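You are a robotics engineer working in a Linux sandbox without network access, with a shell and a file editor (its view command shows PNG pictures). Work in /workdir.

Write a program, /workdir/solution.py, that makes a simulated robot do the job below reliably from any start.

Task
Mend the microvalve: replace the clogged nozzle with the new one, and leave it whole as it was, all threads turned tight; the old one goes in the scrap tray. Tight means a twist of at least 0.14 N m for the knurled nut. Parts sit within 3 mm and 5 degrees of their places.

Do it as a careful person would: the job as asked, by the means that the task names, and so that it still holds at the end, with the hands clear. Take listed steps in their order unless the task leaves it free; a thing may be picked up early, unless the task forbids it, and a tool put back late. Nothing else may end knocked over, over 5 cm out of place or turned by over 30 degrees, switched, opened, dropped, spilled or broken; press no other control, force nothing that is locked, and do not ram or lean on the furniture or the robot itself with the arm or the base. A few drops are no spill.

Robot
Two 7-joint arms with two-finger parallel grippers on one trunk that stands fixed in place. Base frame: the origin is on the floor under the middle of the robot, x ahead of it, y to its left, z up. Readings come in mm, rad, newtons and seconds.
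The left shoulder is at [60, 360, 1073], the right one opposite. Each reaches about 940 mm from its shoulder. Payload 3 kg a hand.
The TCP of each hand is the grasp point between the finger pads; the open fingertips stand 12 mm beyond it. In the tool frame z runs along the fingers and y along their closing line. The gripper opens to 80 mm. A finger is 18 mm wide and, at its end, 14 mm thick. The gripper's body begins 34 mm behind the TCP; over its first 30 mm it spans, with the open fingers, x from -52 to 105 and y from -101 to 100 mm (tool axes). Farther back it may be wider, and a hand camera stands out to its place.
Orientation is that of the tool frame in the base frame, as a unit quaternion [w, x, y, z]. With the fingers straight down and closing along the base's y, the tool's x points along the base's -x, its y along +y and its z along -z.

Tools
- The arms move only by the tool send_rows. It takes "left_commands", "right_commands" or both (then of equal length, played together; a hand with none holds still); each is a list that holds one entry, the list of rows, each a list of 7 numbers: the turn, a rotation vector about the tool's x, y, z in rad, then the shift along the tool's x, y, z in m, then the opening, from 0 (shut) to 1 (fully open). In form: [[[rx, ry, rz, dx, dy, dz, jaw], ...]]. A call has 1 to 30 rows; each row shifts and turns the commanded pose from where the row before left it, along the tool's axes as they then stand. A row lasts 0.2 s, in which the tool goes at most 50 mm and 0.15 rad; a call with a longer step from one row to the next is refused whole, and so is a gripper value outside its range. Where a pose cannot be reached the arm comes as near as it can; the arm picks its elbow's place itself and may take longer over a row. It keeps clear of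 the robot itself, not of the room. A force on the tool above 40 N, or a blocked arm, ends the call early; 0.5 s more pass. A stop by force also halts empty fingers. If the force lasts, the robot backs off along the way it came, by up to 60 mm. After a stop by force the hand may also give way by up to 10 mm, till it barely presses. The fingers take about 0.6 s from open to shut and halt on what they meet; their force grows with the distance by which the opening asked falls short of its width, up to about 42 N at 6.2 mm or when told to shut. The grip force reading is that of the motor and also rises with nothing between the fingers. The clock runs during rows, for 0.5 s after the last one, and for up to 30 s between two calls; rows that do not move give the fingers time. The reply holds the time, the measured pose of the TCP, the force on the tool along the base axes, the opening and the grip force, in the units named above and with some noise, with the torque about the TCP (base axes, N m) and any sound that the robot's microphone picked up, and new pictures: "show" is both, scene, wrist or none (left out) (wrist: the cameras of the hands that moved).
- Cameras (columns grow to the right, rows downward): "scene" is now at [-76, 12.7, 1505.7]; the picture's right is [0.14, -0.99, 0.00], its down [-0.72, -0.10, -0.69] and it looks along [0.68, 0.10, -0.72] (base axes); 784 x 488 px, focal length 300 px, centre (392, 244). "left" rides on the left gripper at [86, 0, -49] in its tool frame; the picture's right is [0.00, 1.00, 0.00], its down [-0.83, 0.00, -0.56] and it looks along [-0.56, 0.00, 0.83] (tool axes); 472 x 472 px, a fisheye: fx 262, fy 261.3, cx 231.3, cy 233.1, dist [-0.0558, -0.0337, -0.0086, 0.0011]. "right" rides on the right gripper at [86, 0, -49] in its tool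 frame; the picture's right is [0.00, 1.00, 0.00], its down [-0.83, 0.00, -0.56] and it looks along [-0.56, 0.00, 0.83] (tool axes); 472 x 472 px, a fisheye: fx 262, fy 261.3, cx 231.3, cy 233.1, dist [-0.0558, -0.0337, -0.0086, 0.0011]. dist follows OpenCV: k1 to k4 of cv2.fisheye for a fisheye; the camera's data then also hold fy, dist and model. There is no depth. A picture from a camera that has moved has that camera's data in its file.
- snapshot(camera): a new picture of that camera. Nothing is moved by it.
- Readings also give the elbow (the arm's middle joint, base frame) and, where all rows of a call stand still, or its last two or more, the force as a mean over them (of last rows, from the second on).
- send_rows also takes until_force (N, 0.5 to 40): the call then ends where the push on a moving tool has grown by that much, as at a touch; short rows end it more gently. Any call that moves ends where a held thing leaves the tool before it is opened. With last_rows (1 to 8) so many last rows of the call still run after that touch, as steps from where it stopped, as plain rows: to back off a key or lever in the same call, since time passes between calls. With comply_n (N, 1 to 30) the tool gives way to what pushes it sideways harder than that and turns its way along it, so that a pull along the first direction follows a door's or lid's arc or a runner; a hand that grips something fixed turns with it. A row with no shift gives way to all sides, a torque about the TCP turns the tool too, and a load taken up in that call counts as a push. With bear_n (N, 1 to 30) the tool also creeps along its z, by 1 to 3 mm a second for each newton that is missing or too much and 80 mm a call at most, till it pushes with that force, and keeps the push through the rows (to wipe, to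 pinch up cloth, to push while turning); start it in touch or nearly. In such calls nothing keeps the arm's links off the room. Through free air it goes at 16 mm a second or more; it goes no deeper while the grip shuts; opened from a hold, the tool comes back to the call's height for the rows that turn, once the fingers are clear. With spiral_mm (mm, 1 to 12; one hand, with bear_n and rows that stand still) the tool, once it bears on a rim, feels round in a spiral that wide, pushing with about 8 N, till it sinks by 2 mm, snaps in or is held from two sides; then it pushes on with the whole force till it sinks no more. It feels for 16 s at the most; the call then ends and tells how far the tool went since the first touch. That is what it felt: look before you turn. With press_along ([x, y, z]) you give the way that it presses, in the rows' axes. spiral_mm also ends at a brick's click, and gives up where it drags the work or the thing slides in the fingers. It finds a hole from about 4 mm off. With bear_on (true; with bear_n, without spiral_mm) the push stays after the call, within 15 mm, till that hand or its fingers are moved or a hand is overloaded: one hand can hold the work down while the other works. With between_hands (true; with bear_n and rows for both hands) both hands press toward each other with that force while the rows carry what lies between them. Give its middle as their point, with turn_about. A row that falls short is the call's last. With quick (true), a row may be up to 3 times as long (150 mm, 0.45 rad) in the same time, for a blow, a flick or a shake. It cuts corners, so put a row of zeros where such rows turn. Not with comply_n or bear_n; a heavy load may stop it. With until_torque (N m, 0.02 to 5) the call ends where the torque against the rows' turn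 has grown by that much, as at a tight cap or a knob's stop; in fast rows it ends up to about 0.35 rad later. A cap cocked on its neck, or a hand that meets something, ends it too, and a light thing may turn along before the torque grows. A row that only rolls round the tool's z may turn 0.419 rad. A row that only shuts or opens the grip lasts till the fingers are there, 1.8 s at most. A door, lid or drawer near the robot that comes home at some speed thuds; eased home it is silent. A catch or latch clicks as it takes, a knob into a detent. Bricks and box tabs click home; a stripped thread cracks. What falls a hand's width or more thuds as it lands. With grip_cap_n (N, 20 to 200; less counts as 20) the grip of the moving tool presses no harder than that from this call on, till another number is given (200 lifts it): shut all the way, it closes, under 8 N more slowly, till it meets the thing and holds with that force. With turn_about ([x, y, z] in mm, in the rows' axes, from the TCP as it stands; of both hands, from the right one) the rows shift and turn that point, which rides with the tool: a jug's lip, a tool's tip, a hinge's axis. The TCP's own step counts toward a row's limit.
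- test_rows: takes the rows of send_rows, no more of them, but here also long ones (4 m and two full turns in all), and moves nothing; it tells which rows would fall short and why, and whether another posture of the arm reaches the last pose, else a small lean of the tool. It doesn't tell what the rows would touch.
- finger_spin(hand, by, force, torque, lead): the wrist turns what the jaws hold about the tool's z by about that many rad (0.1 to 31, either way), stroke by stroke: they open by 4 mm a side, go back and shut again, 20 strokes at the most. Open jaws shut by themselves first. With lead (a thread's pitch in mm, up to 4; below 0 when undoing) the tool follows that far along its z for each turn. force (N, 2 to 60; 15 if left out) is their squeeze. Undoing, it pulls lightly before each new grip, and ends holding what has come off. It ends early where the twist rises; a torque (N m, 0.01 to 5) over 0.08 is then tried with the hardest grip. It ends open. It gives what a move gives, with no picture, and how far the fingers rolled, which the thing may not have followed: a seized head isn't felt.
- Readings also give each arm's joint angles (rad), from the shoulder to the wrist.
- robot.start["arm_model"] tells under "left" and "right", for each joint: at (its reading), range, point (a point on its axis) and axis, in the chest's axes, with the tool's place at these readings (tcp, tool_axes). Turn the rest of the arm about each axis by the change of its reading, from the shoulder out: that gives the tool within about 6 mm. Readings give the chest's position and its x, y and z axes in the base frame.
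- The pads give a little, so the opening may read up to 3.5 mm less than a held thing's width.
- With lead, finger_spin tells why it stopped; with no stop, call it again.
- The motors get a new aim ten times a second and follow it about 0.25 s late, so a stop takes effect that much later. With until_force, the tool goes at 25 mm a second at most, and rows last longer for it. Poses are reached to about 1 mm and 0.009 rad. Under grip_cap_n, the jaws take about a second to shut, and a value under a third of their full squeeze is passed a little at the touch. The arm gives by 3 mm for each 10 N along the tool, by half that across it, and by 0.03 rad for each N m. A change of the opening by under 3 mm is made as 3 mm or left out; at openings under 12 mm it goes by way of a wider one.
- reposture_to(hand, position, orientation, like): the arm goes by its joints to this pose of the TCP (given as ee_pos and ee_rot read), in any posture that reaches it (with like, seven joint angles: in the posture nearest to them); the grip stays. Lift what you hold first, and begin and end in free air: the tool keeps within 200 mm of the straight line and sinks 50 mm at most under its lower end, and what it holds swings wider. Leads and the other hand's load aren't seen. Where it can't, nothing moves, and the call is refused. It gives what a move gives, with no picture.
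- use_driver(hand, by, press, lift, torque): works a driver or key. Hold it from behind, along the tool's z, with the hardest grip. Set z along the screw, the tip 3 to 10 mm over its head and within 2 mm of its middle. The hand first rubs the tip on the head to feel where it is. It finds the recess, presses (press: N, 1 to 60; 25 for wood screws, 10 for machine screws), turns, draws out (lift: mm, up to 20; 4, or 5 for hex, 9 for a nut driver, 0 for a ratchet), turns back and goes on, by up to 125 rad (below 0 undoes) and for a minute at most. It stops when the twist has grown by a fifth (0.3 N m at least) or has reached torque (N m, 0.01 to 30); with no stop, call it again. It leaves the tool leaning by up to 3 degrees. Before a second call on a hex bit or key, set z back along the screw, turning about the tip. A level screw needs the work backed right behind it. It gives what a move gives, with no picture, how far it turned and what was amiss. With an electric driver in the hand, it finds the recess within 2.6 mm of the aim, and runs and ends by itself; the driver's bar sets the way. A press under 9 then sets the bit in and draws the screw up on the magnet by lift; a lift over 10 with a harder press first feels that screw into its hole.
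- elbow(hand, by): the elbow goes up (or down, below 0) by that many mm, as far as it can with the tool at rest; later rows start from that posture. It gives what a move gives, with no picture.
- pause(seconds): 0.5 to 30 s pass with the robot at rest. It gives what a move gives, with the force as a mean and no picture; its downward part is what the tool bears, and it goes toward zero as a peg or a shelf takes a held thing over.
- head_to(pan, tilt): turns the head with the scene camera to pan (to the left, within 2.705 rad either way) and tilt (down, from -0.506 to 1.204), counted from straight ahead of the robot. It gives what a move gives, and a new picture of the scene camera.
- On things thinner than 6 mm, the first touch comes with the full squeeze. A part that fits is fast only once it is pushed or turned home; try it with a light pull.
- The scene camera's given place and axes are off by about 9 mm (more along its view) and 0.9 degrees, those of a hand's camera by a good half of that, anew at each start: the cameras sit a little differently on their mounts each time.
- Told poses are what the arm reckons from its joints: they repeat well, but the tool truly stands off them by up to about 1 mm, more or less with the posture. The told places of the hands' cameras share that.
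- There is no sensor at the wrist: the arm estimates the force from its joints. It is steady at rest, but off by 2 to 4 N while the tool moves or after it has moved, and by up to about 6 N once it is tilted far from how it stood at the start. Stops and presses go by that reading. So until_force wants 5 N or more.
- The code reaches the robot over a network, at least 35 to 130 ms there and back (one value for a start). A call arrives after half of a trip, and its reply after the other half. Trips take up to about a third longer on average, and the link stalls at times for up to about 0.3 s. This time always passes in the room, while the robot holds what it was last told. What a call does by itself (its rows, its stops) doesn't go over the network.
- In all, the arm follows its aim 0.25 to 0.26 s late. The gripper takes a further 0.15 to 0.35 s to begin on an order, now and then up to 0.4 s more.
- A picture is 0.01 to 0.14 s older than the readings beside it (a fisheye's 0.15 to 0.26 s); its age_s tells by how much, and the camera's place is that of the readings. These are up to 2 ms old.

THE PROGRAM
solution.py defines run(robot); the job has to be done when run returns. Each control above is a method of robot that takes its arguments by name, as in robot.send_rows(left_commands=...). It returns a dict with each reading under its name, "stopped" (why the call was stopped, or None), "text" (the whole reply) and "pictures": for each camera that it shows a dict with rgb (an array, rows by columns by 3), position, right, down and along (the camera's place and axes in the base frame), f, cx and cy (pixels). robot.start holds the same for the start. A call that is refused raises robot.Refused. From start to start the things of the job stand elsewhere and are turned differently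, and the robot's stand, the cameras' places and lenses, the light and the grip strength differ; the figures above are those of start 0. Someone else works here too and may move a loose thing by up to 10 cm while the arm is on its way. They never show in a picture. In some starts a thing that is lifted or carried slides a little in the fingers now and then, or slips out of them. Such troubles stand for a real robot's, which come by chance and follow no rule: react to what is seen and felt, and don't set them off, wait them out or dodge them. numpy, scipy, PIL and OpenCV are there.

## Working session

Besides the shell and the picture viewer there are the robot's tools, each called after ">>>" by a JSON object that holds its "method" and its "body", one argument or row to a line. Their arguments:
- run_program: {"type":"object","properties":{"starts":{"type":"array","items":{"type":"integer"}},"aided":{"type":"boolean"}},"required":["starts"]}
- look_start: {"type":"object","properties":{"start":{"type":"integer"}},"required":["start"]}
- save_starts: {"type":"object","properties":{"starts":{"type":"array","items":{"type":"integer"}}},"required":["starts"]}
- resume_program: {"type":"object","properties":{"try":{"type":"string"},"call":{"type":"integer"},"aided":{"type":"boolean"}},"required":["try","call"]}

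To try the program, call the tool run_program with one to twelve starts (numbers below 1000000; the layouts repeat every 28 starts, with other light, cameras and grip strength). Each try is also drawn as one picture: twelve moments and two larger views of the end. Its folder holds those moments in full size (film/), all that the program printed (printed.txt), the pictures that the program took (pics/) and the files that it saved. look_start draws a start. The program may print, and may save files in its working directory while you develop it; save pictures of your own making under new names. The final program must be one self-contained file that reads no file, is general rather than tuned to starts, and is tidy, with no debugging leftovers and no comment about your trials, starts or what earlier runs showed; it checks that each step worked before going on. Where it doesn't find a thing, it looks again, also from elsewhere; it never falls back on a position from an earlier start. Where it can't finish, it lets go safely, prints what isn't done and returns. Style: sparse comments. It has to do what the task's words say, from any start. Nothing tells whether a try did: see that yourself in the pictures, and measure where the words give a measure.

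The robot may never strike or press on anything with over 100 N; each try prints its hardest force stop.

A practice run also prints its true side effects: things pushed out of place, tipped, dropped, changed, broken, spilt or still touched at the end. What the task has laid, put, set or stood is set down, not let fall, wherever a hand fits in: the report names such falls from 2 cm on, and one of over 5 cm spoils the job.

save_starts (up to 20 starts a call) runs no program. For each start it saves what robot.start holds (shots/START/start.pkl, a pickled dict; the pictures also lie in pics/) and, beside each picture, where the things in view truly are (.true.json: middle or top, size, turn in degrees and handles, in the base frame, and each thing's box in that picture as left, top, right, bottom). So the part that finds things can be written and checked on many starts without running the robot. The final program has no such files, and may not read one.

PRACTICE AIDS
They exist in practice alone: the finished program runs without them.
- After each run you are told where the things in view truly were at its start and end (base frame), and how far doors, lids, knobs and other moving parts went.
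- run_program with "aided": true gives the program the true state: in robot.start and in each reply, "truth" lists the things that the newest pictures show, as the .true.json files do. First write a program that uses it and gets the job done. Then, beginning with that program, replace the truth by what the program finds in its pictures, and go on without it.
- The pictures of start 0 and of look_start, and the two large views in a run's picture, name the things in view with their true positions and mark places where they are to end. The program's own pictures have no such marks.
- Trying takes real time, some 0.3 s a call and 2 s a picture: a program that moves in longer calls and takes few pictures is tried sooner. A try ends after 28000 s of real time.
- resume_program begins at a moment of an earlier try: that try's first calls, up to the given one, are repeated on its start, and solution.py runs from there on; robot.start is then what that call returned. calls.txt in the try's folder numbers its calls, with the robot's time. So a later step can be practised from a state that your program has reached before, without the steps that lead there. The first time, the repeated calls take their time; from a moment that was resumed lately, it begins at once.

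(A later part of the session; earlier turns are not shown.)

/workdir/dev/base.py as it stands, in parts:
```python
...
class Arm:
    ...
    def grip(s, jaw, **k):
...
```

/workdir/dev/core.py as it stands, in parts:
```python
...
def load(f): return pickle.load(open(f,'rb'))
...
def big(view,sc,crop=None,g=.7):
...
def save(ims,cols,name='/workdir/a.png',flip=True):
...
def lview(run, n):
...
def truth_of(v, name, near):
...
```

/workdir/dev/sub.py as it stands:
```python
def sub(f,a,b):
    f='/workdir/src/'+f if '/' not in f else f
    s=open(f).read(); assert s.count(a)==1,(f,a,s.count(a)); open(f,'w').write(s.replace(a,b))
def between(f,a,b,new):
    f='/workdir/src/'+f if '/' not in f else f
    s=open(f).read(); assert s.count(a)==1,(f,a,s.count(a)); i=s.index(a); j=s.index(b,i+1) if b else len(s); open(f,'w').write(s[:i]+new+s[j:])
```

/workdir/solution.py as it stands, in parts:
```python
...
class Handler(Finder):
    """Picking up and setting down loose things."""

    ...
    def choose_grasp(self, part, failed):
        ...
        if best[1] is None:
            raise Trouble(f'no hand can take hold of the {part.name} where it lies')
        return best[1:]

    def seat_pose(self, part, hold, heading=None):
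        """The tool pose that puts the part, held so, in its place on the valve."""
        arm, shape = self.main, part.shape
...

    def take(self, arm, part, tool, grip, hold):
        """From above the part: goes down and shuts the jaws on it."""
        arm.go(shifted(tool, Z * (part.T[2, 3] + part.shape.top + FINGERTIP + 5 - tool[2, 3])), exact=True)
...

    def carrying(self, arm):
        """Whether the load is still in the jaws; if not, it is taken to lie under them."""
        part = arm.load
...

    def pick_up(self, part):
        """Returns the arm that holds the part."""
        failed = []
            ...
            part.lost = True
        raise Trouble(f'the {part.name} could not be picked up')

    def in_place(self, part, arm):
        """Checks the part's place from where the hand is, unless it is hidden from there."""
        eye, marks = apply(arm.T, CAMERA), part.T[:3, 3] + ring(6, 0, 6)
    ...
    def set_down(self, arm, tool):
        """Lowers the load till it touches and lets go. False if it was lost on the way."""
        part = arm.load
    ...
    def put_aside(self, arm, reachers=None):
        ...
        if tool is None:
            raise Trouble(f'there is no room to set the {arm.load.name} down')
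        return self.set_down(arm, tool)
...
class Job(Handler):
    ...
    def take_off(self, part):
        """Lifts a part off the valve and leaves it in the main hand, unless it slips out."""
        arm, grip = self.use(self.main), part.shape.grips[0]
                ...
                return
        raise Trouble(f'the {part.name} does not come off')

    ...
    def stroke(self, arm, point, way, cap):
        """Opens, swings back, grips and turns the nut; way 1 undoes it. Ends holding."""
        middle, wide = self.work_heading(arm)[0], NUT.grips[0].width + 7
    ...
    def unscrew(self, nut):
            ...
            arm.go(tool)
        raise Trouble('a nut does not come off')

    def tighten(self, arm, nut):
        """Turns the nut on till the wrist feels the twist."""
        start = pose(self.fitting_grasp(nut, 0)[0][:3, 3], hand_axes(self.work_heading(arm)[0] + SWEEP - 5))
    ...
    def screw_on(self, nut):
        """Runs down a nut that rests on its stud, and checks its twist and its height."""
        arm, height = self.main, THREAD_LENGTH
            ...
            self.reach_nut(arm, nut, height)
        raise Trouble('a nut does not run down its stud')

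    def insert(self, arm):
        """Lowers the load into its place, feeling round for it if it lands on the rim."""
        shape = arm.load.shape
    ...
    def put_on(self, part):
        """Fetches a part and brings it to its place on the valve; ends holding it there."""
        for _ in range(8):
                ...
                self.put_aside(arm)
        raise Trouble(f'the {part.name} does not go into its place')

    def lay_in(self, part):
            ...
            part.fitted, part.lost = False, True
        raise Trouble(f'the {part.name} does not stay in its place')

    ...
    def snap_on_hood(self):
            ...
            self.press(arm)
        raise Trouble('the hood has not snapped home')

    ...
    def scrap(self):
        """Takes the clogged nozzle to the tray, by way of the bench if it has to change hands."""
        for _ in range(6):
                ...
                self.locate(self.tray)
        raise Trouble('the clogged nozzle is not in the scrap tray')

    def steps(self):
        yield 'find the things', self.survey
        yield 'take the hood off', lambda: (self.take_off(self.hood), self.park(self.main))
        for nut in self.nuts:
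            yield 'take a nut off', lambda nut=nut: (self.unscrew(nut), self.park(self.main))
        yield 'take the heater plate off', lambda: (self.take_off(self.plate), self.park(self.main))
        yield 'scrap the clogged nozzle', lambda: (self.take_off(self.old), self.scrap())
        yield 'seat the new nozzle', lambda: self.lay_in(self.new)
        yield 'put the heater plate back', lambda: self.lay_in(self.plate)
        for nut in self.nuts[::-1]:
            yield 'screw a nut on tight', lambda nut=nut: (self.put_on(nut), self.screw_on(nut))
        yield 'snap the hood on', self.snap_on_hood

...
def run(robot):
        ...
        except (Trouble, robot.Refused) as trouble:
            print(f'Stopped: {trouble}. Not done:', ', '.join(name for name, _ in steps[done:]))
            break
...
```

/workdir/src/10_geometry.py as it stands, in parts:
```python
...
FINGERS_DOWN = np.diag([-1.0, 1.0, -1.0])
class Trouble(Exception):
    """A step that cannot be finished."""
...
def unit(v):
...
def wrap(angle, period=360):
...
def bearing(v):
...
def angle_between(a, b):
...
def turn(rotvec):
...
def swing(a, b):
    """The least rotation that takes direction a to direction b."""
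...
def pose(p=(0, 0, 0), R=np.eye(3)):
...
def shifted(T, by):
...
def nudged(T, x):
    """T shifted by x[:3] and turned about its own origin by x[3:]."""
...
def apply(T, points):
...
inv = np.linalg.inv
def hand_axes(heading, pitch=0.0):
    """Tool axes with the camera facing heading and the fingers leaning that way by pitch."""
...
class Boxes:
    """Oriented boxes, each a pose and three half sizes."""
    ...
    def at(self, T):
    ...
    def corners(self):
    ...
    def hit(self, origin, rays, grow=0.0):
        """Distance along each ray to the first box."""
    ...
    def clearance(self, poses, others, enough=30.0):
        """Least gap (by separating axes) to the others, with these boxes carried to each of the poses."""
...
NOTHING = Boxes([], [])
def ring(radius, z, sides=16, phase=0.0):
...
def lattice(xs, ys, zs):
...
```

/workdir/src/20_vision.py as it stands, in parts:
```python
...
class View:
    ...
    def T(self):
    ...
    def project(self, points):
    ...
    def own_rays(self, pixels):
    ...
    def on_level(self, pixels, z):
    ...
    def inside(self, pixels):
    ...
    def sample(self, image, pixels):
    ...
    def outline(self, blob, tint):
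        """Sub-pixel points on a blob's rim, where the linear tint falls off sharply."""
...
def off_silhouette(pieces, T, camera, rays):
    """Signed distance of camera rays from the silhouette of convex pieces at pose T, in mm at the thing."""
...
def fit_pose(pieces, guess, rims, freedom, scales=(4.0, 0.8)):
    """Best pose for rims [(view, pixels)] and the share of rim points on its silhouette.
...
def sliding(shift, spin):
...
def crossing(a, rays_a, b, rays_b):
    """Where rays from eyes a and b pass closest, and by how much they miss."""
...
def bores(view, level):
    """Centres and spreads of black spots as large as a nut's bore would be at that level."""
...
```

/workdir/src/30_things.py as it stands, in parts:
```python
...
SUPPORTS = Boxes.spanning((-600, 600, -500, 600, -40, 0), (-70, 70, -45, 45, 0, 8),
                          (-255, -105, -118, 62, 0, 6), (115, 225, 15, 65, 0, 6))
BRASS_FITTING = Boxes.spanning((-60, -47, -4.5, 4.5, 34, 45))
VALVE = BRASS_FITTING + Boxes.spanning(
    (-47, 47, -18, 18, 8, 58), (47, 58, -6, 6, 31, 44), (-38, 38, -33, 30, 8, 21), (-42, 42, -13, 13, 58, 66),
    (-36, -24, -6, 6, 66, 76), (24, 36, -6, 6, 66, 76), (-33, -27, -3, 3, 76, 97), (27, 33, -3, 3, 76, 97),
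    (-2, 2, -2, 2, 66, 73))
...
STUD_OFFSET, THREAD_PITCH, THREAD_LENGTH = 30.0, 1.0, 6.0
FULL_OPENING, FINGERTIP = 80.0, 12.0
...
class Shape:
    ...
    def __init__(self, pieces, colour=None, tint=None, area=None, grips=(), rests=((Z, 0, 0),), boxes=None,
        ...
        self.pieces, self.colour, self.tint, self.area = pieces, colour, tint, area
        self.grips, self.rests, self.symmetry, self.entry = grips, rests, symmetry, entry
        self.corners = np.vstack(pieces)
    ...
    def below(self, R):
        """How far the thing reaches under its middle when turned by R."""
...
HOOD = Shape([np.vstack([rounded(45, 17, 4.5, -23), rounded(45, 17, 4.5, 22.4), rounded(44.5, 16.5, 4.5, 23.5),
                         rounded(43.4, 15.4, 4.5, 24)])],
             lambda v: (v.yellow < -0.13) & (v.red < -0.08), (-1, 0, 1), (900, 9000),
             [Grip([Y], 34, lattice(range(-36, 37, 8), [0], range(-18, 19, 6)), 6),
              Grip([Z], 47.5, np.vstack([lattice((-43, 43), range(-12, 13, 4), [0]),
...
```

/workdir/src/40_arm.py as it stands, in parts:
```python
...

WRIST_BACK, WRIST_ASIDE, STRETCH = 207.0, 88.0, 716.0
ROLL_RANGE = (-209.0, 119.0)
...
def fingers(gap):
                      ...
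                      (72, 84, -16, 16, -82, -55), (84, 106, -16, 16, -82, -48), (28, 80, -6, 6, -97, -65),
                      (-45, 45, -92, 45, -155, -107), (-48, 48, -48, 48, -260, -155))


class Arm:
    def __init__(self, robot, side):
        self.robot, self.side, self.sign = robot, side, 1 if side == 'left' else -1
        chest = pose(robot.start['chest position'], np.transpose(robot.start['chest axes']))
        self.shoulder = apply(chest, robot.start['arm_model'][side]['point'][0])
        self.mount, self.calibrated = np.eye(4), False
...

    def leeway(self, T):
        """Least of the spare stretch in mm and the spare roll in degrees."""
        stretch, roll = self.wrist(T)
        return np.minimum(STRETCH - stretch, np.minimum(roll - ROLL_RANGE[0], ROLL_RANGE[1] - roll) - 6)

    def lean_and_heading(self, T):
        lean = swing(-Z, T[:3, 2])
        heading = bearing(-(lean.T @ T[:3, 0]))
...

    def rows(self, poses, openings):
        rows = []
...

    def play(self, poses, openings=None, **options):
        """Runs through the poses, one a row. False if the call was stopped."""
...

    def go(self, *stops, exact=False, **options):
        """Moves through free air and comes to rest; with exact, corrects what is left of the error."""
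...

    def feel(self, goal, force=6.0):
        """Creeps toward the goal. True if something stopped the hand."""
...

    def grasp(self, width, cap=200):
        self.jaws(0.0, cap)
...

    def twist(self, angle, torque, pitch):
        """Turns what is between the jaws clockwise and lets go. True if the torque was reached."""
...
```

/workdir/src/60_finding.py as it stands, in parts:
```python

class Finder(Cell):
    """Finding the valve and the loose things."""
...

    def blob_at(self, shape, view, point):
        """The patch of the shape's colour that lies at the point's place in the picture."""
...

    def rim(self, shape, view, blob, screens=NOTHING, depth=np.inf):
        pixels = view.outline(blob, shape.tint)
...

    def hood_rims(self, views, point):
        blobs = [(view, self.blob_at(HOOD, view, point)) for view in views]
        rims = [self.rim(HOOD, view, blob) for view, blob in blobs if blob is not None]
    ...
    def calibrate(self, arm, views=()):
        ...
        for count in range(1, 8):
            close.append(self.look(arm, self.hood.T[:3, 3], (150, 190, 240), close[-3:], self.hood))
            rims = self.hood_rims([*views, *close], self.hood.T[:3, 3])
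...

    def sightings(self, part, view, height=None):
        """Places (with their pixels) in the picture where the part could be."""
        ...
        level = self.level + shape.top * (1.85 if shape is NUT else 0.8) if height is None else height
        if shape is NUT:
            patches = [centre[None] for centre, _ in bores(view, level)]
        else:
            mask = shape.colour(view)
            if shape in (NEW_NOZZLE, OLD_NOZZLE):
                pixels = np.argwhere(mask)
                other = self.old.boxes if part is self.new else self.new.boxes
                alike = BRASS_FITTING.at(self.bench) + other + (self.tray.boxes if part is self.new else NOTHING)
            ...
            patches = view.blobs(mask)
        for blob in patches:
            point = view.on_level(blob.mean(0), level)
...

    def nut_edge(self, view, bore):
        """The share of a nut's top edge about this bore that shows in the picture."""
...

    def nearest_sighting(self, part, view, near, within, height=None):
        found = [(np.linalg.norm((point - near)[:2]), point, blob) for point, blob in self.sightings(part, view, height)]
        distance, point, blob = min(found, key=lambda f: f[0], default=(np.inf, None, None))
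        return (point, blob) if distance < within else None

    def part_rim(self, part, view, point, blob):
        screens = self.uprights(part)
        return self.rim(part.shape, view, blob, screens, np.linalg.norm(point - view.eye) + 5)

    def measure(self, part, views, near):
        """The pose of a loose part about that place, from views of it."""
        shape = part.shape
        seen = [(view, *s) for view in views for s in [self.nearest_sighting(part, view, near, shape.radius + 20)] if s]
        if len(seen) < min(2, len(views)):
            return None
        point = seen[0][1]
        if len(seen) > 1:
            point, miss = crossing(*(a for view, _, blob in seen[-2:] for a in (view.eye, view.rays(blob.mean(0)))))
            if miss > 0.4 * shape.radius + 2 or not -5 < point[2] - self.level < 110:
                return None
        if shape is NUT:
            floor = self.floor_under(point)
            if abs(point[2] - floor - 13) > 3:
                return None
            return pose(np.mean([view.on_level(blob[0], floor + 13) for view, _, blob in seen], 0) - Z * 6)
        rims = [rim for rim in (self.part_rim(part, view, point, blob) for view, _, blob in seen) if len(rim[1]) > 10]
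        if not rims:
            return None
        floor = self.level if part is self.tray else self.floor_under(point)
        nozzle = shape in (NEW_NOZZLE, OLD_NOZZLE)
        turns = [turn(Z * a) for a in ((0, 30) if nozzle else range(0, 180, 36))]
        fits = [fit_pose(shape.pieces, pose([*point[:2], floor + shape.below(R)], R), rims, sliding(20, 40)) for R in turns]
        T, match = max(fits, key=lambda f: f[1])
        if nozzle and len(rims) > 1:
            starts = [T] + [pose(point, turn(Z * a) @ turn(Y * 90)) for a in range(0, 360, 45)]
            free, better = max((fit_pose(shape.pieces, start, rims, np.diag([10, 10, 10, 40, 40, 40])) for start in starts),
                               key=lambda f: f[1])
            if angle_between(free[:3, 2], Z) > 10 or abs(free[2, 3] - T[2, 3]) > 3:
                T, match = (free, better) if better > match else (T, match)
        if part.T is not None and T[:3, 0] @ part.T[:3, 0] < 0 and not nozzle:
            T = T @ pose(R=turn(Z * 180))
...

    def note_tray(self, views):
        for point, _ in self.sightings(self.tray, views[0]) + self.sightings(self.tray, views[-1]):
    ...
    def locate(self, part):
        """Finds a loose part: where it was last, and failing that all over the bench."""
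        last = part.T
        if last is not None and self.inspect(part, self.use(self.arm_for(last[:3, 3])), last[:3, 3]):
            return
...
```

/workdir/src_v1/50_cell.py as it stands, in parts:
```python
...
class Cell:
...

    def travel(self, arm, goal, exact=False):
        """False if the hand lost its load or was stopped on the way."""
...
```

```bash
cd /workdir && cat > /tmp/e1.py <<'EOF'
exec(open('/workdir/dev/sub.py').read())
sub('40_arm.py', "WRIST_BACK, WRIST_ASIDE, STRETCH = 207.0, 88.0, 716.0", "WRIST_BACK, WRIST_ASIDE, STRETCH, TRUNK = 207.0, 88.0, 716.0, 280.0")
sub('40_arm.py', '''(-45, 45, -92, 45, -155, -107), (-48, 48, -48, 48, -260, -155))
''', '''(-45, 45, -92, 45, -155, -107), (-48, 48, -48, 48, -260, -155))
HAND_CORNERS = (PALM + fingers(20)).corners()


def reach_under(T):
    """How far the hand reaches under its TCP."""
    return -(T[..., 2, :3] @ HAND_CORNERS.T).min(-1)
''')
between('40_arm.py', "    def leeway(self, T):", "    def lean_and_heading", '''    def leeway(self, T):
        """Least of the spare stretch, the spare roll and the wrist's room before the trunk."""
        stretch, roll = self.wrist(T)
        ahead = T[..., 0, 3] - WRIST_BACK * T[..., 0, 2]
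        return np.min([STRETCH - stretch, roll - ROLL_RANGE[0] - 6, ROLL_RANGE[1] - roll - 6, (ahead - TRUNK) / 3], 0)

''')
sub('40_arm.py', '''    def rows(self, poses, openings):''', '''    def path(self, stops):
        poses = []
        for before, stop in zip([self.aim, *stops], stops):
            sinking = angle_between((stop - before)[:3, 3], -Z) < 20
            poses += self.line(before, stop, 20 if sinking else 35)
        return poses

    def rows(self, poses, openings):''')
sub('40_arm.py', '''    def play(self, poses''', '''    def reaches(self, stops):
        poses = self.path(stops)
        poses = poses[::-1 - len(poses) // 30][::-1]
        return 'every row is in reach' in self.robot.test_rows(**self.rows(poses, [self.opening] * len(poses)))['text']

    def play(self, poses''')
between('40_arm.py', "    def go(self, *stops", "    def feel(", '''    def go(self, *stops, exact=False):
        """Moves through free air and comes to rest; with exact, corrects what is left of the error."""
        poses = self.path(stops)
        for _ in range(3 if exact else 1):
            if not self.play(poses + [stops[-1]] * 3):
                return False
            error = self.T[:3, 3] - self.aim[:3, 3]
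            if np.linalg.norm(error) > 6:
                self.aim = self.T
                return False
            skew = Rotation.from_matrix(self.T[:3, :3] @ self.aim[:3, :3].T).as_rotvec(degrees=True)
            self.aim = nudged(self.aim, np.concatenate([0.7 * error, 0.4 * skew]))
            poses = self.line(self.aim, stops[-1])
            if np.linalg.norm(error) < 0.5:
                break
        return True

''')
between('40_arm.py', "    def grasp(self", "    def twist(", '''    def grasp(self, grip):
        self.jaws(0.0)
        return self.holds(grip)

    def holds(self, grip):
        return grip.width - 4.0 < self.gap < grip.width + grip.spread

''')
between('50_cell.py', "    def travel(", None, '''    def way(self, arm, goal, *beyond):
        """Stops to the goal that keep clear and that the arm can follow, also to the poses beyond."""
        near = unit((arm.shoulder - self.bench[:3, 3]) * [1, 1, 0])
        via = pose(self.bench[:3, 3] + 70 * near + Z * 230, hand_axes(bearing(-near)))
        for margin, goals in ((14, [goal]), (6, [goal]), (6, [via, goal])):
            legs = [self.route(arm, a, b, margin) for a, b in zip([arm.aim, *goals], goals)]
            if all(legs) and arm.reaches(sum(legs, []) + list(beyond)):
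                return sum(legs, [])
        return None

    def travel(self, arm, goal):
        """False if the hand lost its load or was stopped on the way."""
        stops = self.way(arm, goal) or self.route(arm, arm.aim, goal, 2)
        if not stops:
            raise Trouble('there is no clear way for the hand')
        return arm.go(*stops)

    def look(self, arm, point, ranges=(130, 170, 220, 290), earlier=(), without=None, face=None):
        """A picture of the point from a clear place, at an angle to the earlier views or onto a face."""
        options = []
        for heading, pitch, aside, distance in itertools.product(range(0, 360, 15), (-15, 0, 15, 30), (12, 34), ranges):
            R = hand_axes(heading, pitch)
            sight = R @ turn(-Y * aside) @ Z
            cost = (distance - ranges[0]) / 5 + abs(pitch) / 1.5 + abs(aside + pitch - 34) / 4
            cost += sum(max(0, 48 - angle_between(sight, point - view.eye)) * 1.5 for view in earlier)
            if face is not None:
                cost += 3 * max(0, angle_between(-sight, face) - 45)
            options.append((cost, pose(point - distance * sight - R @ CAMERA, R)))
        costs, poses = map(np.array, zip(*options))
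        costs += np.abs(arm.wrist(poses)[1] - arm.wrist(arm.aim)[1]) / 15
        fine = arm.leeway(poses) > 4
        costs, poses = costs[fine], poses[fine]
        costs[arm.body().clearance(poses, self.obstacles()) < 14] = np.inf
        screens, marks = self.uprights(without), point + np.vstack([ring(12, -6, 4), [0, 0, 10]])
        for i in np.argsort(costs)[:300]:
            eye = apply(poses[i], CAMERA)
            costs[i] += 20 * np.sum(screens.hit(eye, unit(marks - eye)) < np.linalg.norm(marks - eye, axis=1) - 8)
        for i in np.argsort(costs)[:10]:
            stops = np.isfinite(costs[i]) and self.way(arm, poses[i])
            if stops and arm.go(*stops):
                return arm.view()
        raise Trouble('the hand camera cannot be brought there')
''')
EOF
python3 /tmp/e1.py
cat > /tmp/h.py <<'EOF'
exec(open('/workdir/dev/core.py').read())
ims=[]
for n in (64,65,69,70,7,8):
    v=lview('021_start11' if n>10 else '021_start0',n); t=truth_of(v,'hood',np.zeros(3)); c=v.project(np.array(t['centre'],float)).astype(int)
    x0,y0=np.clip(c-90,0,292); ims.append(big(v,2,(x0,y0,x0+180,y0+180))); print(n,t)
save(ims,3)
EOF
sed -i 's/^for _f in sorted(glob.glob(.\/workdir\/src\/\[1-9\]\*.py.)): exec/for _f in sorted(glob.glob("\/workdir\/src\/[1-9]*.py")): exec/' dev/core.py; python3 /tmp/h.py
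```

```text
64 {'name': 'nozzle hood', 'centre': [527.0, -4.0, 737.0], 'size': [90.0, 34.0, 48.0], 'yaw': -56.0, 'tilt': 90, 'foot_top_z': [720.0, 754.0]}
65 {'name': 'nozzle hood', 'centre': [527.0, -4.0, 737.0], 'size': [90.0, 34.0, 48.0], 'yaw': -56.0, 'tilt': 90, 'foot_top_z': [720.0, 754.0]}
69 {'name': 'nozzle hood', 'centre': [527.0, -4.0, 737.0], 'size': [90.0, 34.0, 48.0], 'yaw': -56.0, 'tilt': 90, 'foot_top_z': [720.0, 754.0]}
70 {'name': 'nozzle hood', 'centre': [527.0, -4.0, 737.0], 'size': [90.0, 34.0, 48.0], 'yaw': -56.0, 'tilt': 90, 'foot_top_z': [720.0, 754.0]}
7 {'name': 'nozzle hood', 'centre': [624.0, 186.0, 854.0], 'size': [90.0, 34.0, 48.0], 'yaw': -45.0, 'tilt': 0, 'foot_top_z': [830.0, 878.0]}
8 {'name': 'nozzle hood', 'centre': [493.0, 83.0, 744.0], 'size': [90.0, 34.0, 48.0], 'yaw': -60.0, 'tilt': 0, 'foot_top_z': [720.0, 768.0]}
```

View /workdir/a.png

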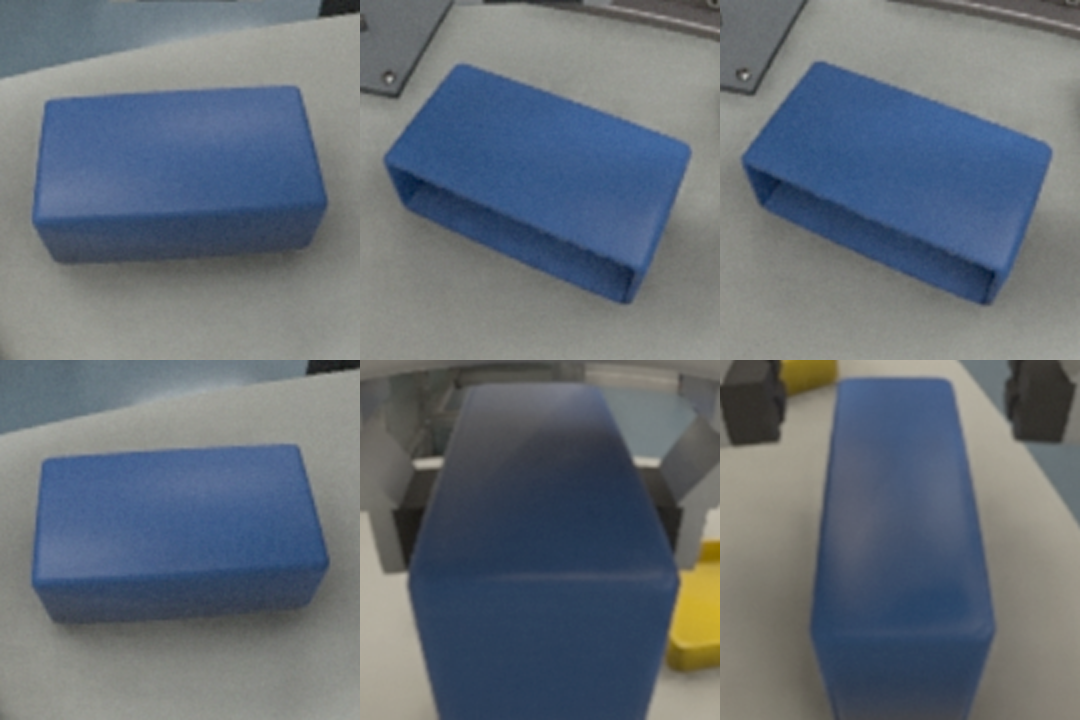

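```bash
cd /workdir && cat > /tmp/e2.py <<'EOF'
exec(open('/workdir/dev/sub.py').read())
F='60_finding.py'
between(F, "    def rim(self, shape, view, blob", "    def hood_rims", '''    def rim(self, shape, view, blob, screens=NOTHING, depth=np.inf, about=None):
        """The outline points that are not hidden and lie near the shape at the pose given."""
        pixels = view.outline(blob, shape.tint)
        rays = view.rays(pixels)
        keep = (screens.hit(view.eye, rays, 2.0) >= depth) & np.isinf(view.fingers.hit(view.eye, rays, 1.5))
        if about is not None and keep.any():
            keep &= np.abs(off_silhouette(shape.pieces, about, view.T, view.own_rays(pixels))) < 0.35 * shape.radius + 3
        return view, pixels[keep]

''')
between(F, "        if shape is NUT:\n            others =", "    def nut_edge", '''        if shape is NUT:
            others = [p.middle for p in self.nuts if p is not part and p.T is not None]
            found = [(point, blob) for point, blob in found if (expected or self.nut_edge(view, point) > 0.5)
                     and all(np.linalg.norm((point - other)[:2]) > 12 for other in others)]
        return found

''')
sub(F, "    def sightings(self, part, view, height=None):", "    def sightings(self, part, view, height=None, expected=False):")
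between(F, "    def nearest_sighting", "    def note_tray", '''    def nearest_sighting(self, part, view, near, within, height=None):
        found = [(np.linalg.norm((point - near)[:2]), point, blob)
                 for point, blob in self.sightings(part, view, height, expected=within < 10)]
        distance, point, blob = min(found, key=lambda f: f[0], default=(np.inf, None, None))
        return (point, blob) if distance < within else None

    def part_rim(self, part, view, point, blob, about=None):
        return self.rim(part.shape, view, blob, self.uprights(part), np.linalg.norm(point - view.eye) + 5, about)

    def fit_resting(self, part, rims, point):
        """The best pose on the floor there, with any side up, or else a free one."""
        shape = part.shape
        floor = self.level if part is self.tray else self.floor_under(point)
        fits = []
        for up in (Z, Y, X)[:len(shape.rests)]:
            for yaw in range(0, 360 if len(shape.pieces) > 1 else 180, 45):
                R = turn(Z * yaw) @ swing(up, Z)
                fits.append(fit_pose(shape.pieces, pose([*point[:2], floor + shape.below(R)], R), rims, sliding(20, 40)))
            fits.sort(key=lambda f: -f[1])
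            if fits[0][1] > 0.8:
                return fits[0]
        T, match = fits[0]
        if len(rims) > 1 and part is not self.tray:
            free, better = max((fit_pose(shape.pieces, pose(point, start[:3, :3]), rims, np.diag([10, 10, 10, 40, 40, 40]))
                                for start, _ in fits[:8]), key=lambda f: f[1])
            if better > match + 0.08 and (angle_between(free[2, :3], T[2, :3]) > 8 or abs(free[2, 3] - T[2, 3]) > 2.5):
                return free, better
        return T, match

    def measure(self, part, views, near):
        """The pose of a loose part about that place, from views of it."""
        shape = part.shape
        seen = [(view, *s) for view in views for s in [self.nearest_sighting(part, view, near, shape.radius + 25)] if s]
        if len(seen) < min(2, len(views)):
            return None
        point = seen[0][1]
        if len(seen) > 1:
            point, miss = crossing(*(a for view, _, blob in seen[-2:] for a in (view.eye, view.rays(blob.mean(0)))))
            if miss > 0.4 * shape.radius + 2 or not -5 < point[2] - self.level < 125:
                return None
        if shape is NUT:
            floor = self.floor_under(point)
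            if abs(point[2] - floor - 13) < 3:
                return pose(np.mean([view.on_level(blob[0], floor + 13) for view, _, blob in seen], 0) - Z * 6)
            return pose(point - Z * 6) if point[2] > floor + 13 and miss < 1.5 else None
        rims = [rim for rim in (self.part_rim(part, view, point, blob) for view, _, blob in seen) if len(rim[1]) > 10]
        T, match = self.fit_resting(part, rims, point) if rims else (None, 0)
        if match < (0.35 if part is self.tray else 0.45):
            return None
        if len(shape.pieces) == 1:
            last = np.eye(4) if part.T is None else part.T
            alike = [T @ np.diag([a, b, a * b, 1]) for a in (1, -1) for b in (1, -1)]
            T = max(alike, key=lambda S: 9 * S[2, 2] + np.sum(S[:3, :3] * last[:3, :3]))
        return T

    def confirm(self, part, view):
        """Refines the part's pose from one picture. False if it isn't about where it was."""
        shape, middle = part.shape, part.middle
        if shape is NUT:
            sighting = self.nearest_sighting(part, view, middle, 6, middle[2] + 6)
            T, match = (pose(sighting[0] - Z * 6), 1.0) if sighting else (part.T, 0.0)
        else:
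            blob = self.patch_at(part, view, middle)
            rim = () if blob is None else self.part_rim(part, view, middle, blob, part.T)
            if not rim or len(rim[1]) < 12:
                return False
            T, match = fit_pose(shape.pieces, part.T, [rim], sliding(4, 10))
        if match < 0.5 or np.linalg.norm(T[:3, 3] - middle) > 6:
            return False
        part.T = T
        return True

    def evenness(self, arm, end):
        """The darkest over the brightest of the hood's face toward that end of its z."""
        face = apply(self.hood.T, lattice(range(-38, 39, 2), range(-12, 13, 2), [end * HOOD.top]))
        view = self.look(arm, face.mean(0), (170, 220, 290), face=end * self.hood.T[:3, 2])
        blue = view.sample(cv2.GaussianBlur(view.rgb[..., 2], (0, 0), 1), view.project(face))
        return np.percentile(blue, 4) / np.percentile(blue, 96)

    def find_opening(self, arm):
        """Turns the hood's pose so that its open side is the one with the dark inside."""
        top = self.evenness(arm, 1)
        if top < (EVEN if self.hood.T[2, 2] > 0.7 else self.evenness(arm, -1)):
            self.hood.T = self.hood.T @ np.diag([1, -1, -1, 1])

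    def inspect(self, part, arm, near):
        """Looks closely for the part about that place and measures it."""
        ranges = (130, 170, 220, 290) if part.shape.radius < 30 else (200, 240, 290)
        views = []
        for _ in range(4):
            views.append(self.look(arm, near, ranges, views[-2:], part))
            sighting = self.nearest_sighting(part, views[-1], near, 130)
            if sighting is None and len(views) > 1:
                return False
            if sighting is not None:
                near = sighting[0]
                T = self.measure(part, views[-2:], near) if len(views) > 1 else None
                if T is not None:
                    part.T, part.lost = T, False
                    if part is self.hood:
                        self.find_opening(arm)
                    return True
        return False

''')
between(F, "    def blob_at(", "    def rim(", '''    def mask(self, part, view):
        """The pixels of the part's colour, but for those on other things like it."""
        mask = part.shape.colour(view)
        if part in (self.old, self.new):
            other = self.old.boxes + self.tray.boxes if part is self.new else self.new.boxes
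            pixels = np.argwhere(mask)
            depth = (BRASS_FITTING.at(self.bench) + other).hit(view.eye, view.rays(pixels[:, ::-1]), 3.0)
            mask[tuple(pixels[np.isfinite(depth)].T)] = False
        return mask

    def patch_at(self, part, view, point):
        """The patch of the part's colour that lies at the point's place in the picture."""
        pixel = view.project(point)
        blobs = view.blobs(part.shape.colour(view), least=25)
        blob = min(blobs, key=lambda b: np.linalg.norm(b - pixel, axis=1).min(), default=None)
        span = part.shape.radius * view.lens['f'] / np.linalg.norm(point - view.eye)
        return blob if blob is not None and np.linalg.norm(blob - pixel, axis=1).min() < 0.6 * span else None

''')
sub(F, "self.blob_at(HOOD, view, point)", "self.patch_at(self.hood, view, point)")
between(F, "        if shape is NUT:\n            patches =", "        for blob in patches:", '''        patches = [centre[None] for centre, _ in bores(view, level)] if shape is NUT else view.blobs(self.mask(part, view))
''')
sub(F, "class Finder(Cell):", "EVEN = 0.6\n\n\nclass Finder(Cell):")
s=open('/workdir/src/'+F).read().replace('self.hood.T[:3, 3]','self.hood.middle'); open('/workdir/src/'+F,'w').write(s)
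EOF
python3 /tmp/e2.py
cat > src/70_handling.py <<'EOF'


GRASP_PITCHES, PLACE_PITCHES = np.arange(-50, 31, 5), np.arange(-75, 31, 5)
REGRIP = 45.0
Grasp = namedtuple('Grasp', 'tool opening grip hold')


def stances(shape, holds):
    """For each hold, the cost of setting the thing down at each pitch of the hand."""
    axes = np.array([hand_axes(0, pitch) for pitch in PLACE_PITCHES])
    up = axes[:, 2] @ holds[:, :3, :3]
    costs = [REGRIP * regrips + 0.7 * lean + 150 * (lean > tolerance)
             for side, tolerance, regrips in shape.rests for lean in [angle_between(up, side)]]
    height = -(up @ shape.corners.T).min(-1) - holds[:, :3, 3] @ axes[:, 2].T
    return np.min(costs, 0) + np.abs(PLACE_PITCHES) / 4 + 8 * np.maximum(0, reach_under(axes) + 0.6 - height)


def tools_about(points, heading, floor):
    """Tool poses with that heading all about the points, and their pitches."""
    ahead, centre = turn(Z * heading) @ X, points.mean(0) * [1, 1, 0]
    length = np.abs((points - centre) @ ahead).max() + 6
    tools, pitches = [], []
    for pitch in GRASP_PITCHES:
        axes = hand_axes(heading, pitch)
        lowest = floor + 1 + reach_under(axes)
        for along, z in itertools.product(np.linspace(-length, length, 9),
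                                          np.linspace(lowest, max(lowest, points[:, 2].max() + 10), 7)):
            tools.append(pose(centre + along * ahead + z * Z, axes))
            pitches.append(pitch)
    return np.array(tools), np.array(pitches)


def on_pads(points, holds):
    """How deep each point of a thing held so lies within the pads' outline."""
    x, _, z = np.moveaxis(points @ holds[:, :3, :3].transpose(0, 2, 1) + holds[:, None, :3, 3], -1, 0)
    return np.min([9 - np.abs(x), FINGERTIP - z, z + 10], 0)


class Handler(Finder):
    """Picking up and setting down loose things."""

    def fitting_grasps(self, part):
        """Grasps of an upright part with which it can go onto the valve."""
        shape = part.shape
        if angle_between(part.T[:3, 2], Z) < 5:
            upright = pose(part.middle, swing(part.T[:3, 2], Z) @ part.T[:3, :3])
            holds = [shape.hold @ pose(R=turn(Z * a)) for a in range(0, 360, min(shape.symmetry, 180))]
            holds = np.array([hold for hold in holds if self.seat_pose(part, hold) is not None]).reshape(-1, 4, 4)
            width = shape.grips[0].width
            yield shape.grips[0], width, np.zeros(len(holds)), upright @ inv(holds), holds

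    def other_grasps(self, part):
        """Grasps of a part as it lies, by grip and heading, with the cost of setting it down after them."""
        shape, R = part.shape, part.T[:3, :3]
        for grip in shape.grips:
            point = apply(part.T, grip.points.mean(0))
            base = bearing(R @ grip.axes[0]) if grip.axes else bearing(R[:, 0 if abs(R[2, 2]) > 0.95 else 2])
            for heading in base + np.arange(0, 360, 15):
                across = turn(Z * heading) @ Y
                axis = R @ grip.axes[0] if grip.axes else unit(across - R[:, 2] * (across @ R[:, 2]))
                axis = axis * np.sign(axis @ across)
                miss = angle_between(axis, across)
                if miss > grip.slack:
                    continue
                settled = pose(point, swing(axis, across)) @ pose(part.middle - point, R)
                tools, pitches = tools_about(apply(settled, grip.points), heading, self.floor_under(point))
                holds = inv(tools) @ settled
                bite = np.sort(on_pads(grip.points, holds))[:, -3]
                keep = (bite > 2) & (on_pads(grip.avoid, holds).max(1, initial=-9) < -1.5)
                if keep.any():
                    costs = (REGRIP / 2 + miss / 2 + np.abs(pitches) / 3 + 3 * np.maximum(0, 6 - bite)
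                             + np.linalg.norm(holds[:, :3, 3], axis=1) / 6 + 4 * shape.grips.index(grip))[keep]
                    width = 2 * np.abs((apply(part.T, shape.corners) - point) @ across).max()
                    yield grip, width, costs + stances(shape, holds[keep]).min(1), tools[keep], holds[keep]

    def choose_grasp(self, part, failed):
        """The best arm and grasp, shunning the tool poses that failed."""
        obstacles, best = self.obstacles(part), (np.inf, None, None)
        for family in (self.fitting_grasps, self.other_grasps):
            for (grip, width, costs, tools, holds), arm, spare in itertools.product(family(part), self.arms, (14, 7)):
                leeway = np.minimum(arm.leeway(tools), arm.leeway(shifted(tools, Z * HOVER)))
                costs = costs + 14 - spare + np.maximum(0, 15 - leeway) + np.abs(arm.wrist(tools)[1] + 30) / 40
                costs += REGRIP * 1.5 * (arm is not self.main)
                for old in failed:
                    costs += 25 * (np.abs(tools[:, :3, :3] - old[:3, :3]).max((1, 2)) < 0.25)
                keep = np.flatnonzero((leeway > 0) & (costs < best[0]))
                if len(keep) and width + spare <= FULL_OPENING:
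                    hand = PALM + fingers(width + spare)
                    gaps = np.array([hand.clearance(shifted(tools[keep], Z * z), obstacles, 7) for z in (0, 5, 18, HOVER)])
                    clear = (gaps.min(0) > 0.5) & (PALM.clearance(tools[keep], part.boxes, 7) > 4)
                    costs = np.where(clear, costs[keep] + 9 * np.maximum(0, 6 - gaps[1:].min(0)), np.inf)
                    if costs.min() < best[0]:
                        i = keep[costs.argmin()]
                        best = costs.min(), arm, Grasp(tools[i], width + spare, grip, holds[i])
            if best[0] < REGRIP / 2:
                break
        if best[1] is None:
            raise Trouble(f'no hand can take hold of the {part.name} where it lies')
        return best[1:]

    def seat_pose(self, part, hold):
        """The tool pose that puts the part, held so, in its place on the valve."""
        arm, shape = self.main, part.shape
        if shape is NUT:
            R = hand_axes(self.work_heading(arm)[0])
            return pose(apply(self.bench, part.seat[:3, 3]) - R @ hold[:3, 3], R)
        tools = np.array([self.bench @ part.seat @ pose(R=turn(Z * a)) @ inv(hold) for a in range(0, 360, shape.symmetry)])
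        room = (PALM + fingers(shape.grips[0].width + 8)).clearance(shifted(tools, Z * 4), VALVE.at(self.bench))
        costs = np.where((arm.leeway(tools) > 0) & (room > 2), np.abs(arm.wrist(tools)[1] + 30), np.inf)
        return tools[costs.argmin()] if np.isfinite(costs.min()) else None

    def ready(self, arm):
        """Whether the arm holds its load so that it can go onto the valve."""
        shape = arm.load.shape
        return (arm is self.main and arm.grip is shape.grips[0] and angle_between(arm.hold[:3, 2], -Z) < 4
                and np.linalg.norm((arm.hold - shape.hold)[:3, 3]) < 6 and self.seat_pose(arm.load, arm.hold) is not None)

    def above(self, part, tool, spare):
        """The tool pose raised till the fingertips are that far over the part."""
        top = apply(part.T, part.shape.corners)[:, 2].max()
        return shifted(tool, Z * (top + spare + reach_under(tool) - tool[2, 3]))

    def hover(self, part, tool):
        return max(shifted(tool, Z * HOVER), self.above(part, tool, 10), key=lambda T: T[2, 3])

    def take(self, arm, part, grasp):
        """From above the part: goes down and shuts the jaws on it."""
        tool = grasp.tool
        arm.go(self.above(part, tool, 5), exact=True)
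        blocked = all(arm.feel(tool, force) and arm.T[2, 3] > tool[2, 3] + 2 for force in (7, 9))
        if blocked or not (arm.go(tool) and arm.grasp(grasp.grip)):
            arm.jaws(grasp.opening)
            arm.go(self.hover(part, tool))
            return False
        arm.load, arm.grip, arm.hold = part, grasp.grip, inv(arm.T) @ tool @ grasp.hold
        arm.hold[1, 3] = grasp.hold[1, 3]
        return True

    def lift(self, arm, height):
        """Raises the load; lets go of it if it sticks."""
        part, start = arm.load, arm.aim
        was = start @ arm.hold
        if arm.play(arm.line(start, shifted(start, Z * height), 8)) or not self.carrying(arm):
            return self.carrying(arm)
        arm.go(start)
        self.let_go(arm)
        part.T = was
        return False

    def carrying(self, arm):
        """Whether the load is still in the jaws; if not, it is taken to lie under them."""
        part = arm.load
        if part and not arm.holds(arm.grip):
            part.T = arm.T @ arm.hold
            part.T[2, 3] = self.level + part.shape.top
            part.lost, part.fitted, arm.load = True, False, None
        return arm.load is not None

    def pick_up(self, part):
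        """Returns the arm that holds the part."""
        failed = []
        for _ in range(9):
            for arm in self.arms:
                if arm.load is part and self.carrying(arm):
                    return arm
            if part.lost:
                self.locate(part)
            arm, grasp = self.choose_grasp(part, failed)
            part.lost = not arm.calibrated
            self.use(arm).opening = grasp.opening
            if part.lost:
                continue
            planned, stops = part.T, self.way(arm, self.hover(part, grasp.tool), grasp.tool)
            if not stops:
                failed.append(grasp.tool)
                continue
            if arm.go(*stops) and self.in_place(part, arm):
                grasp = grasp._replace(tool=part.T @ inv(planned) @ grasp.tool)
                if self.take(arm, part, grasp) and self.lift(arm, 24):
                    return arm
                failed += [] if part.lost else [grasp.tool]
            part.lost = True
        raise Trouble(f'the {part.name} could not be picked up')

    def in_place(self, part, arm):
        """Checks the part's place from where the hand is, unless it is hidden from there."""
        view, marks = arm.view(), part.middle + ring(6, 0, 6)
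        hidden = self.uprights(part).hit(view.eye, unit(marks - view.eye)) < np.linalg.norm(marks - view.eye, axis=1) - 5
        return self.confirm(part, view) or hidden.any()

    def check_hold(self, arm):
        """Measures how the load has slid in the jaws, if the picture shows it well."""
        view, part, expected = arm.view(), arm.load, arm.T @ arm.hold
        x, y, z = arm.T[:3, :3].T
        if part.shape is NUT:
            bore = apply(expected, Z * 7)
            slides = [crossing(bore, z, view.eye, view.rays(centre)) for centre, _ in bores(view, bore[2])]
            slides = [(point - bore) @ z for point, miss in slides if miss < 3]
            slide = min(slides, key=abs, default=0)
            arm.hold = shifted(arm.hold, Z * slide * (1.2 < slide < 8))
            return
        blob = self.patch_at(part, view, expected[:3, 3])
        rim = () if blob is None else self.rim(part.shape, view, blob, about=expected)
        if rim and len(rim[1]) >= 12:
            freedom = [[*x, 0, 0, 0], [*y * 0.5, 0, 0, 0], [*z * 3, 0, 0, 0], [0, 0, 0, *y * 2]]
            found, match = fit_pose(part.shape.pieces, expected, [rim], freedom)
            if match > 0.5:
                arm.hold = inv(arm.T) @ shifted(found, -y * ((found - expected)[:3, 3] @ y))

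    def free_spots(self, arm, reachers):
        """Places on the bare bench for the arm's load, with costs; the reachers must get there too."""
        shape, grid = arm.load.shape, lattice(range(-270, 281, 20), range(-190, 71, 20), [0])
        spots, from_valve = apply(self.bench, grid), np.linalg.norm(grid, axis=1)
        floors = Boxes(SUPPORTS.T[1:], SUPPORTS.half[1:]).at(self.bench)
        room = (self.uprights(arm.load) + floors).distance(spots) - shape.radius
        costs = 1.5 * np.maximum(0, 40 - room) + from_valve / 10 + np.maximum(0, 120 - from_valve)
        costs += np.maximum(0, -150 - grid[:, 1]) / 2 + np.maximum(0, TRUNK + 90 - spots[:, 0])
        for other, apart in ((self.new, 90 + shape.radius * 1.5), (self.hood, 100)):
            if other is not arm.load and other.T is not None and not other.fitted:
                costs += np.maximum(0, apart - np.linalg.norm((spots - other.middle)[:, :2], axis=1))
        for other in reachers:
            stretch = other.wrist(np.array([pose(spot + Z * 15, FINGERS_DOWN) for spot in spots]))[0]
            costs += 2 * np.maximum(0, stretch - STRETCH + 40)
        keep = np.argsort(np.where(room > 8, costs, np.inf))[:50]
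        return [(costs[i], spots[i]) for i in keep if room[i] > 8]

    def choose_placing(self, arm, spots):
        """The tool pose that sets the load down on one of the spots, or None."""
        shape, options = arm.load.shape, []
        stance = stances(shape, arm.hold[None])[0]
        toward = unit((self.main.shoulder - self.bench[:3, 3]) * [1, 1, 0])
        for i, heading in itertools.product(np.argsort(stance)[:6], bearing(self.bench[:3, 0]) + np.arange(0, 360, 15)):
            R = hand_axes(heading, PLACE_PITCHES[i])
            held = pose(R=R) @ arm.hold
            offset = Z * max(0, reach_under(R) + 0.6 - shape.below(held[:3, :3]) + held[2, 3])
            offset += Z * shape.below(held[:3, :3]) - held[:3, 3]
            cost = stance[i] - 10 * (held[:3, 2] @ toward) * (abs(held[2, 2]) < 0.5)
            options += [(cost + extra, pose(spot + offset, R)) for extra, spot in spots]
        if not options:
            return None
        costs, tools = map(np.array, zip(*options))
        leeway = np.minimum(arm.leeway(tools), arm.leeway(shifted(tools, Z * HOVER)))
        costs += np.maximum(0, 20 - leeway) + np.abs(arm.wrist(tools)[1] - arm.wrist(arm.aim)[1]) / 12
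        order = np.argsort(np.where(leeway > 2, costs, np.inf))[:min(3000, np.sum(leeway > 2))]
        hand, tools = PALM + fingers(arm.grip.width + 14), tools[order]
        costs = costs[order] + 3 * (14 - hand.clearance(shifted(tools, Z * 6), self.uprights(arm.load), 14))
        costs[hand.clearance(tools, self.obstacles(arm.load), 4) < 0.3] = np.inf
        for _ in range(8):
            if not np.isfinite(costs).any():
                break
            tool = tools[costs.argmin()]
            if self.way(arm, shifted(tool, Z * 25), tool):
                return tool
            costs += 20 * (np.abs(tools[:, :3, :3] - tool[:3, :3]).max((1, 2)) < 0.4)
        return None

    def let_go(self, arm):
        part = arm.load
        part.T, arm.load = arm.T @ arm.hold, None
        arm.jaws(arm.grip.width + (8 if part.fitted else 14))
        arm.go(self.hover(part, arm.aim))

    def set_down(self, arm, tool):
        """Lowers the load till it touches and lets go. False if it was lost on the way."""
        part = arm.load
        if self.travel(arm, shifted(tool, Z * 25)):
            for force in (6, 9):
                if not arm.feel(shifted(tool, -Z * 8), force) or arm.T[2, 3] < tool[2, 3] + 3:
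                    break
        elif self.carrying(arm):
            arm.go(shifted(arm.aim, Z * 30))
            return False
        if not self.carrying(arm):
            return False
        self.let_go(arm)
        R = part.T[:3, :3]
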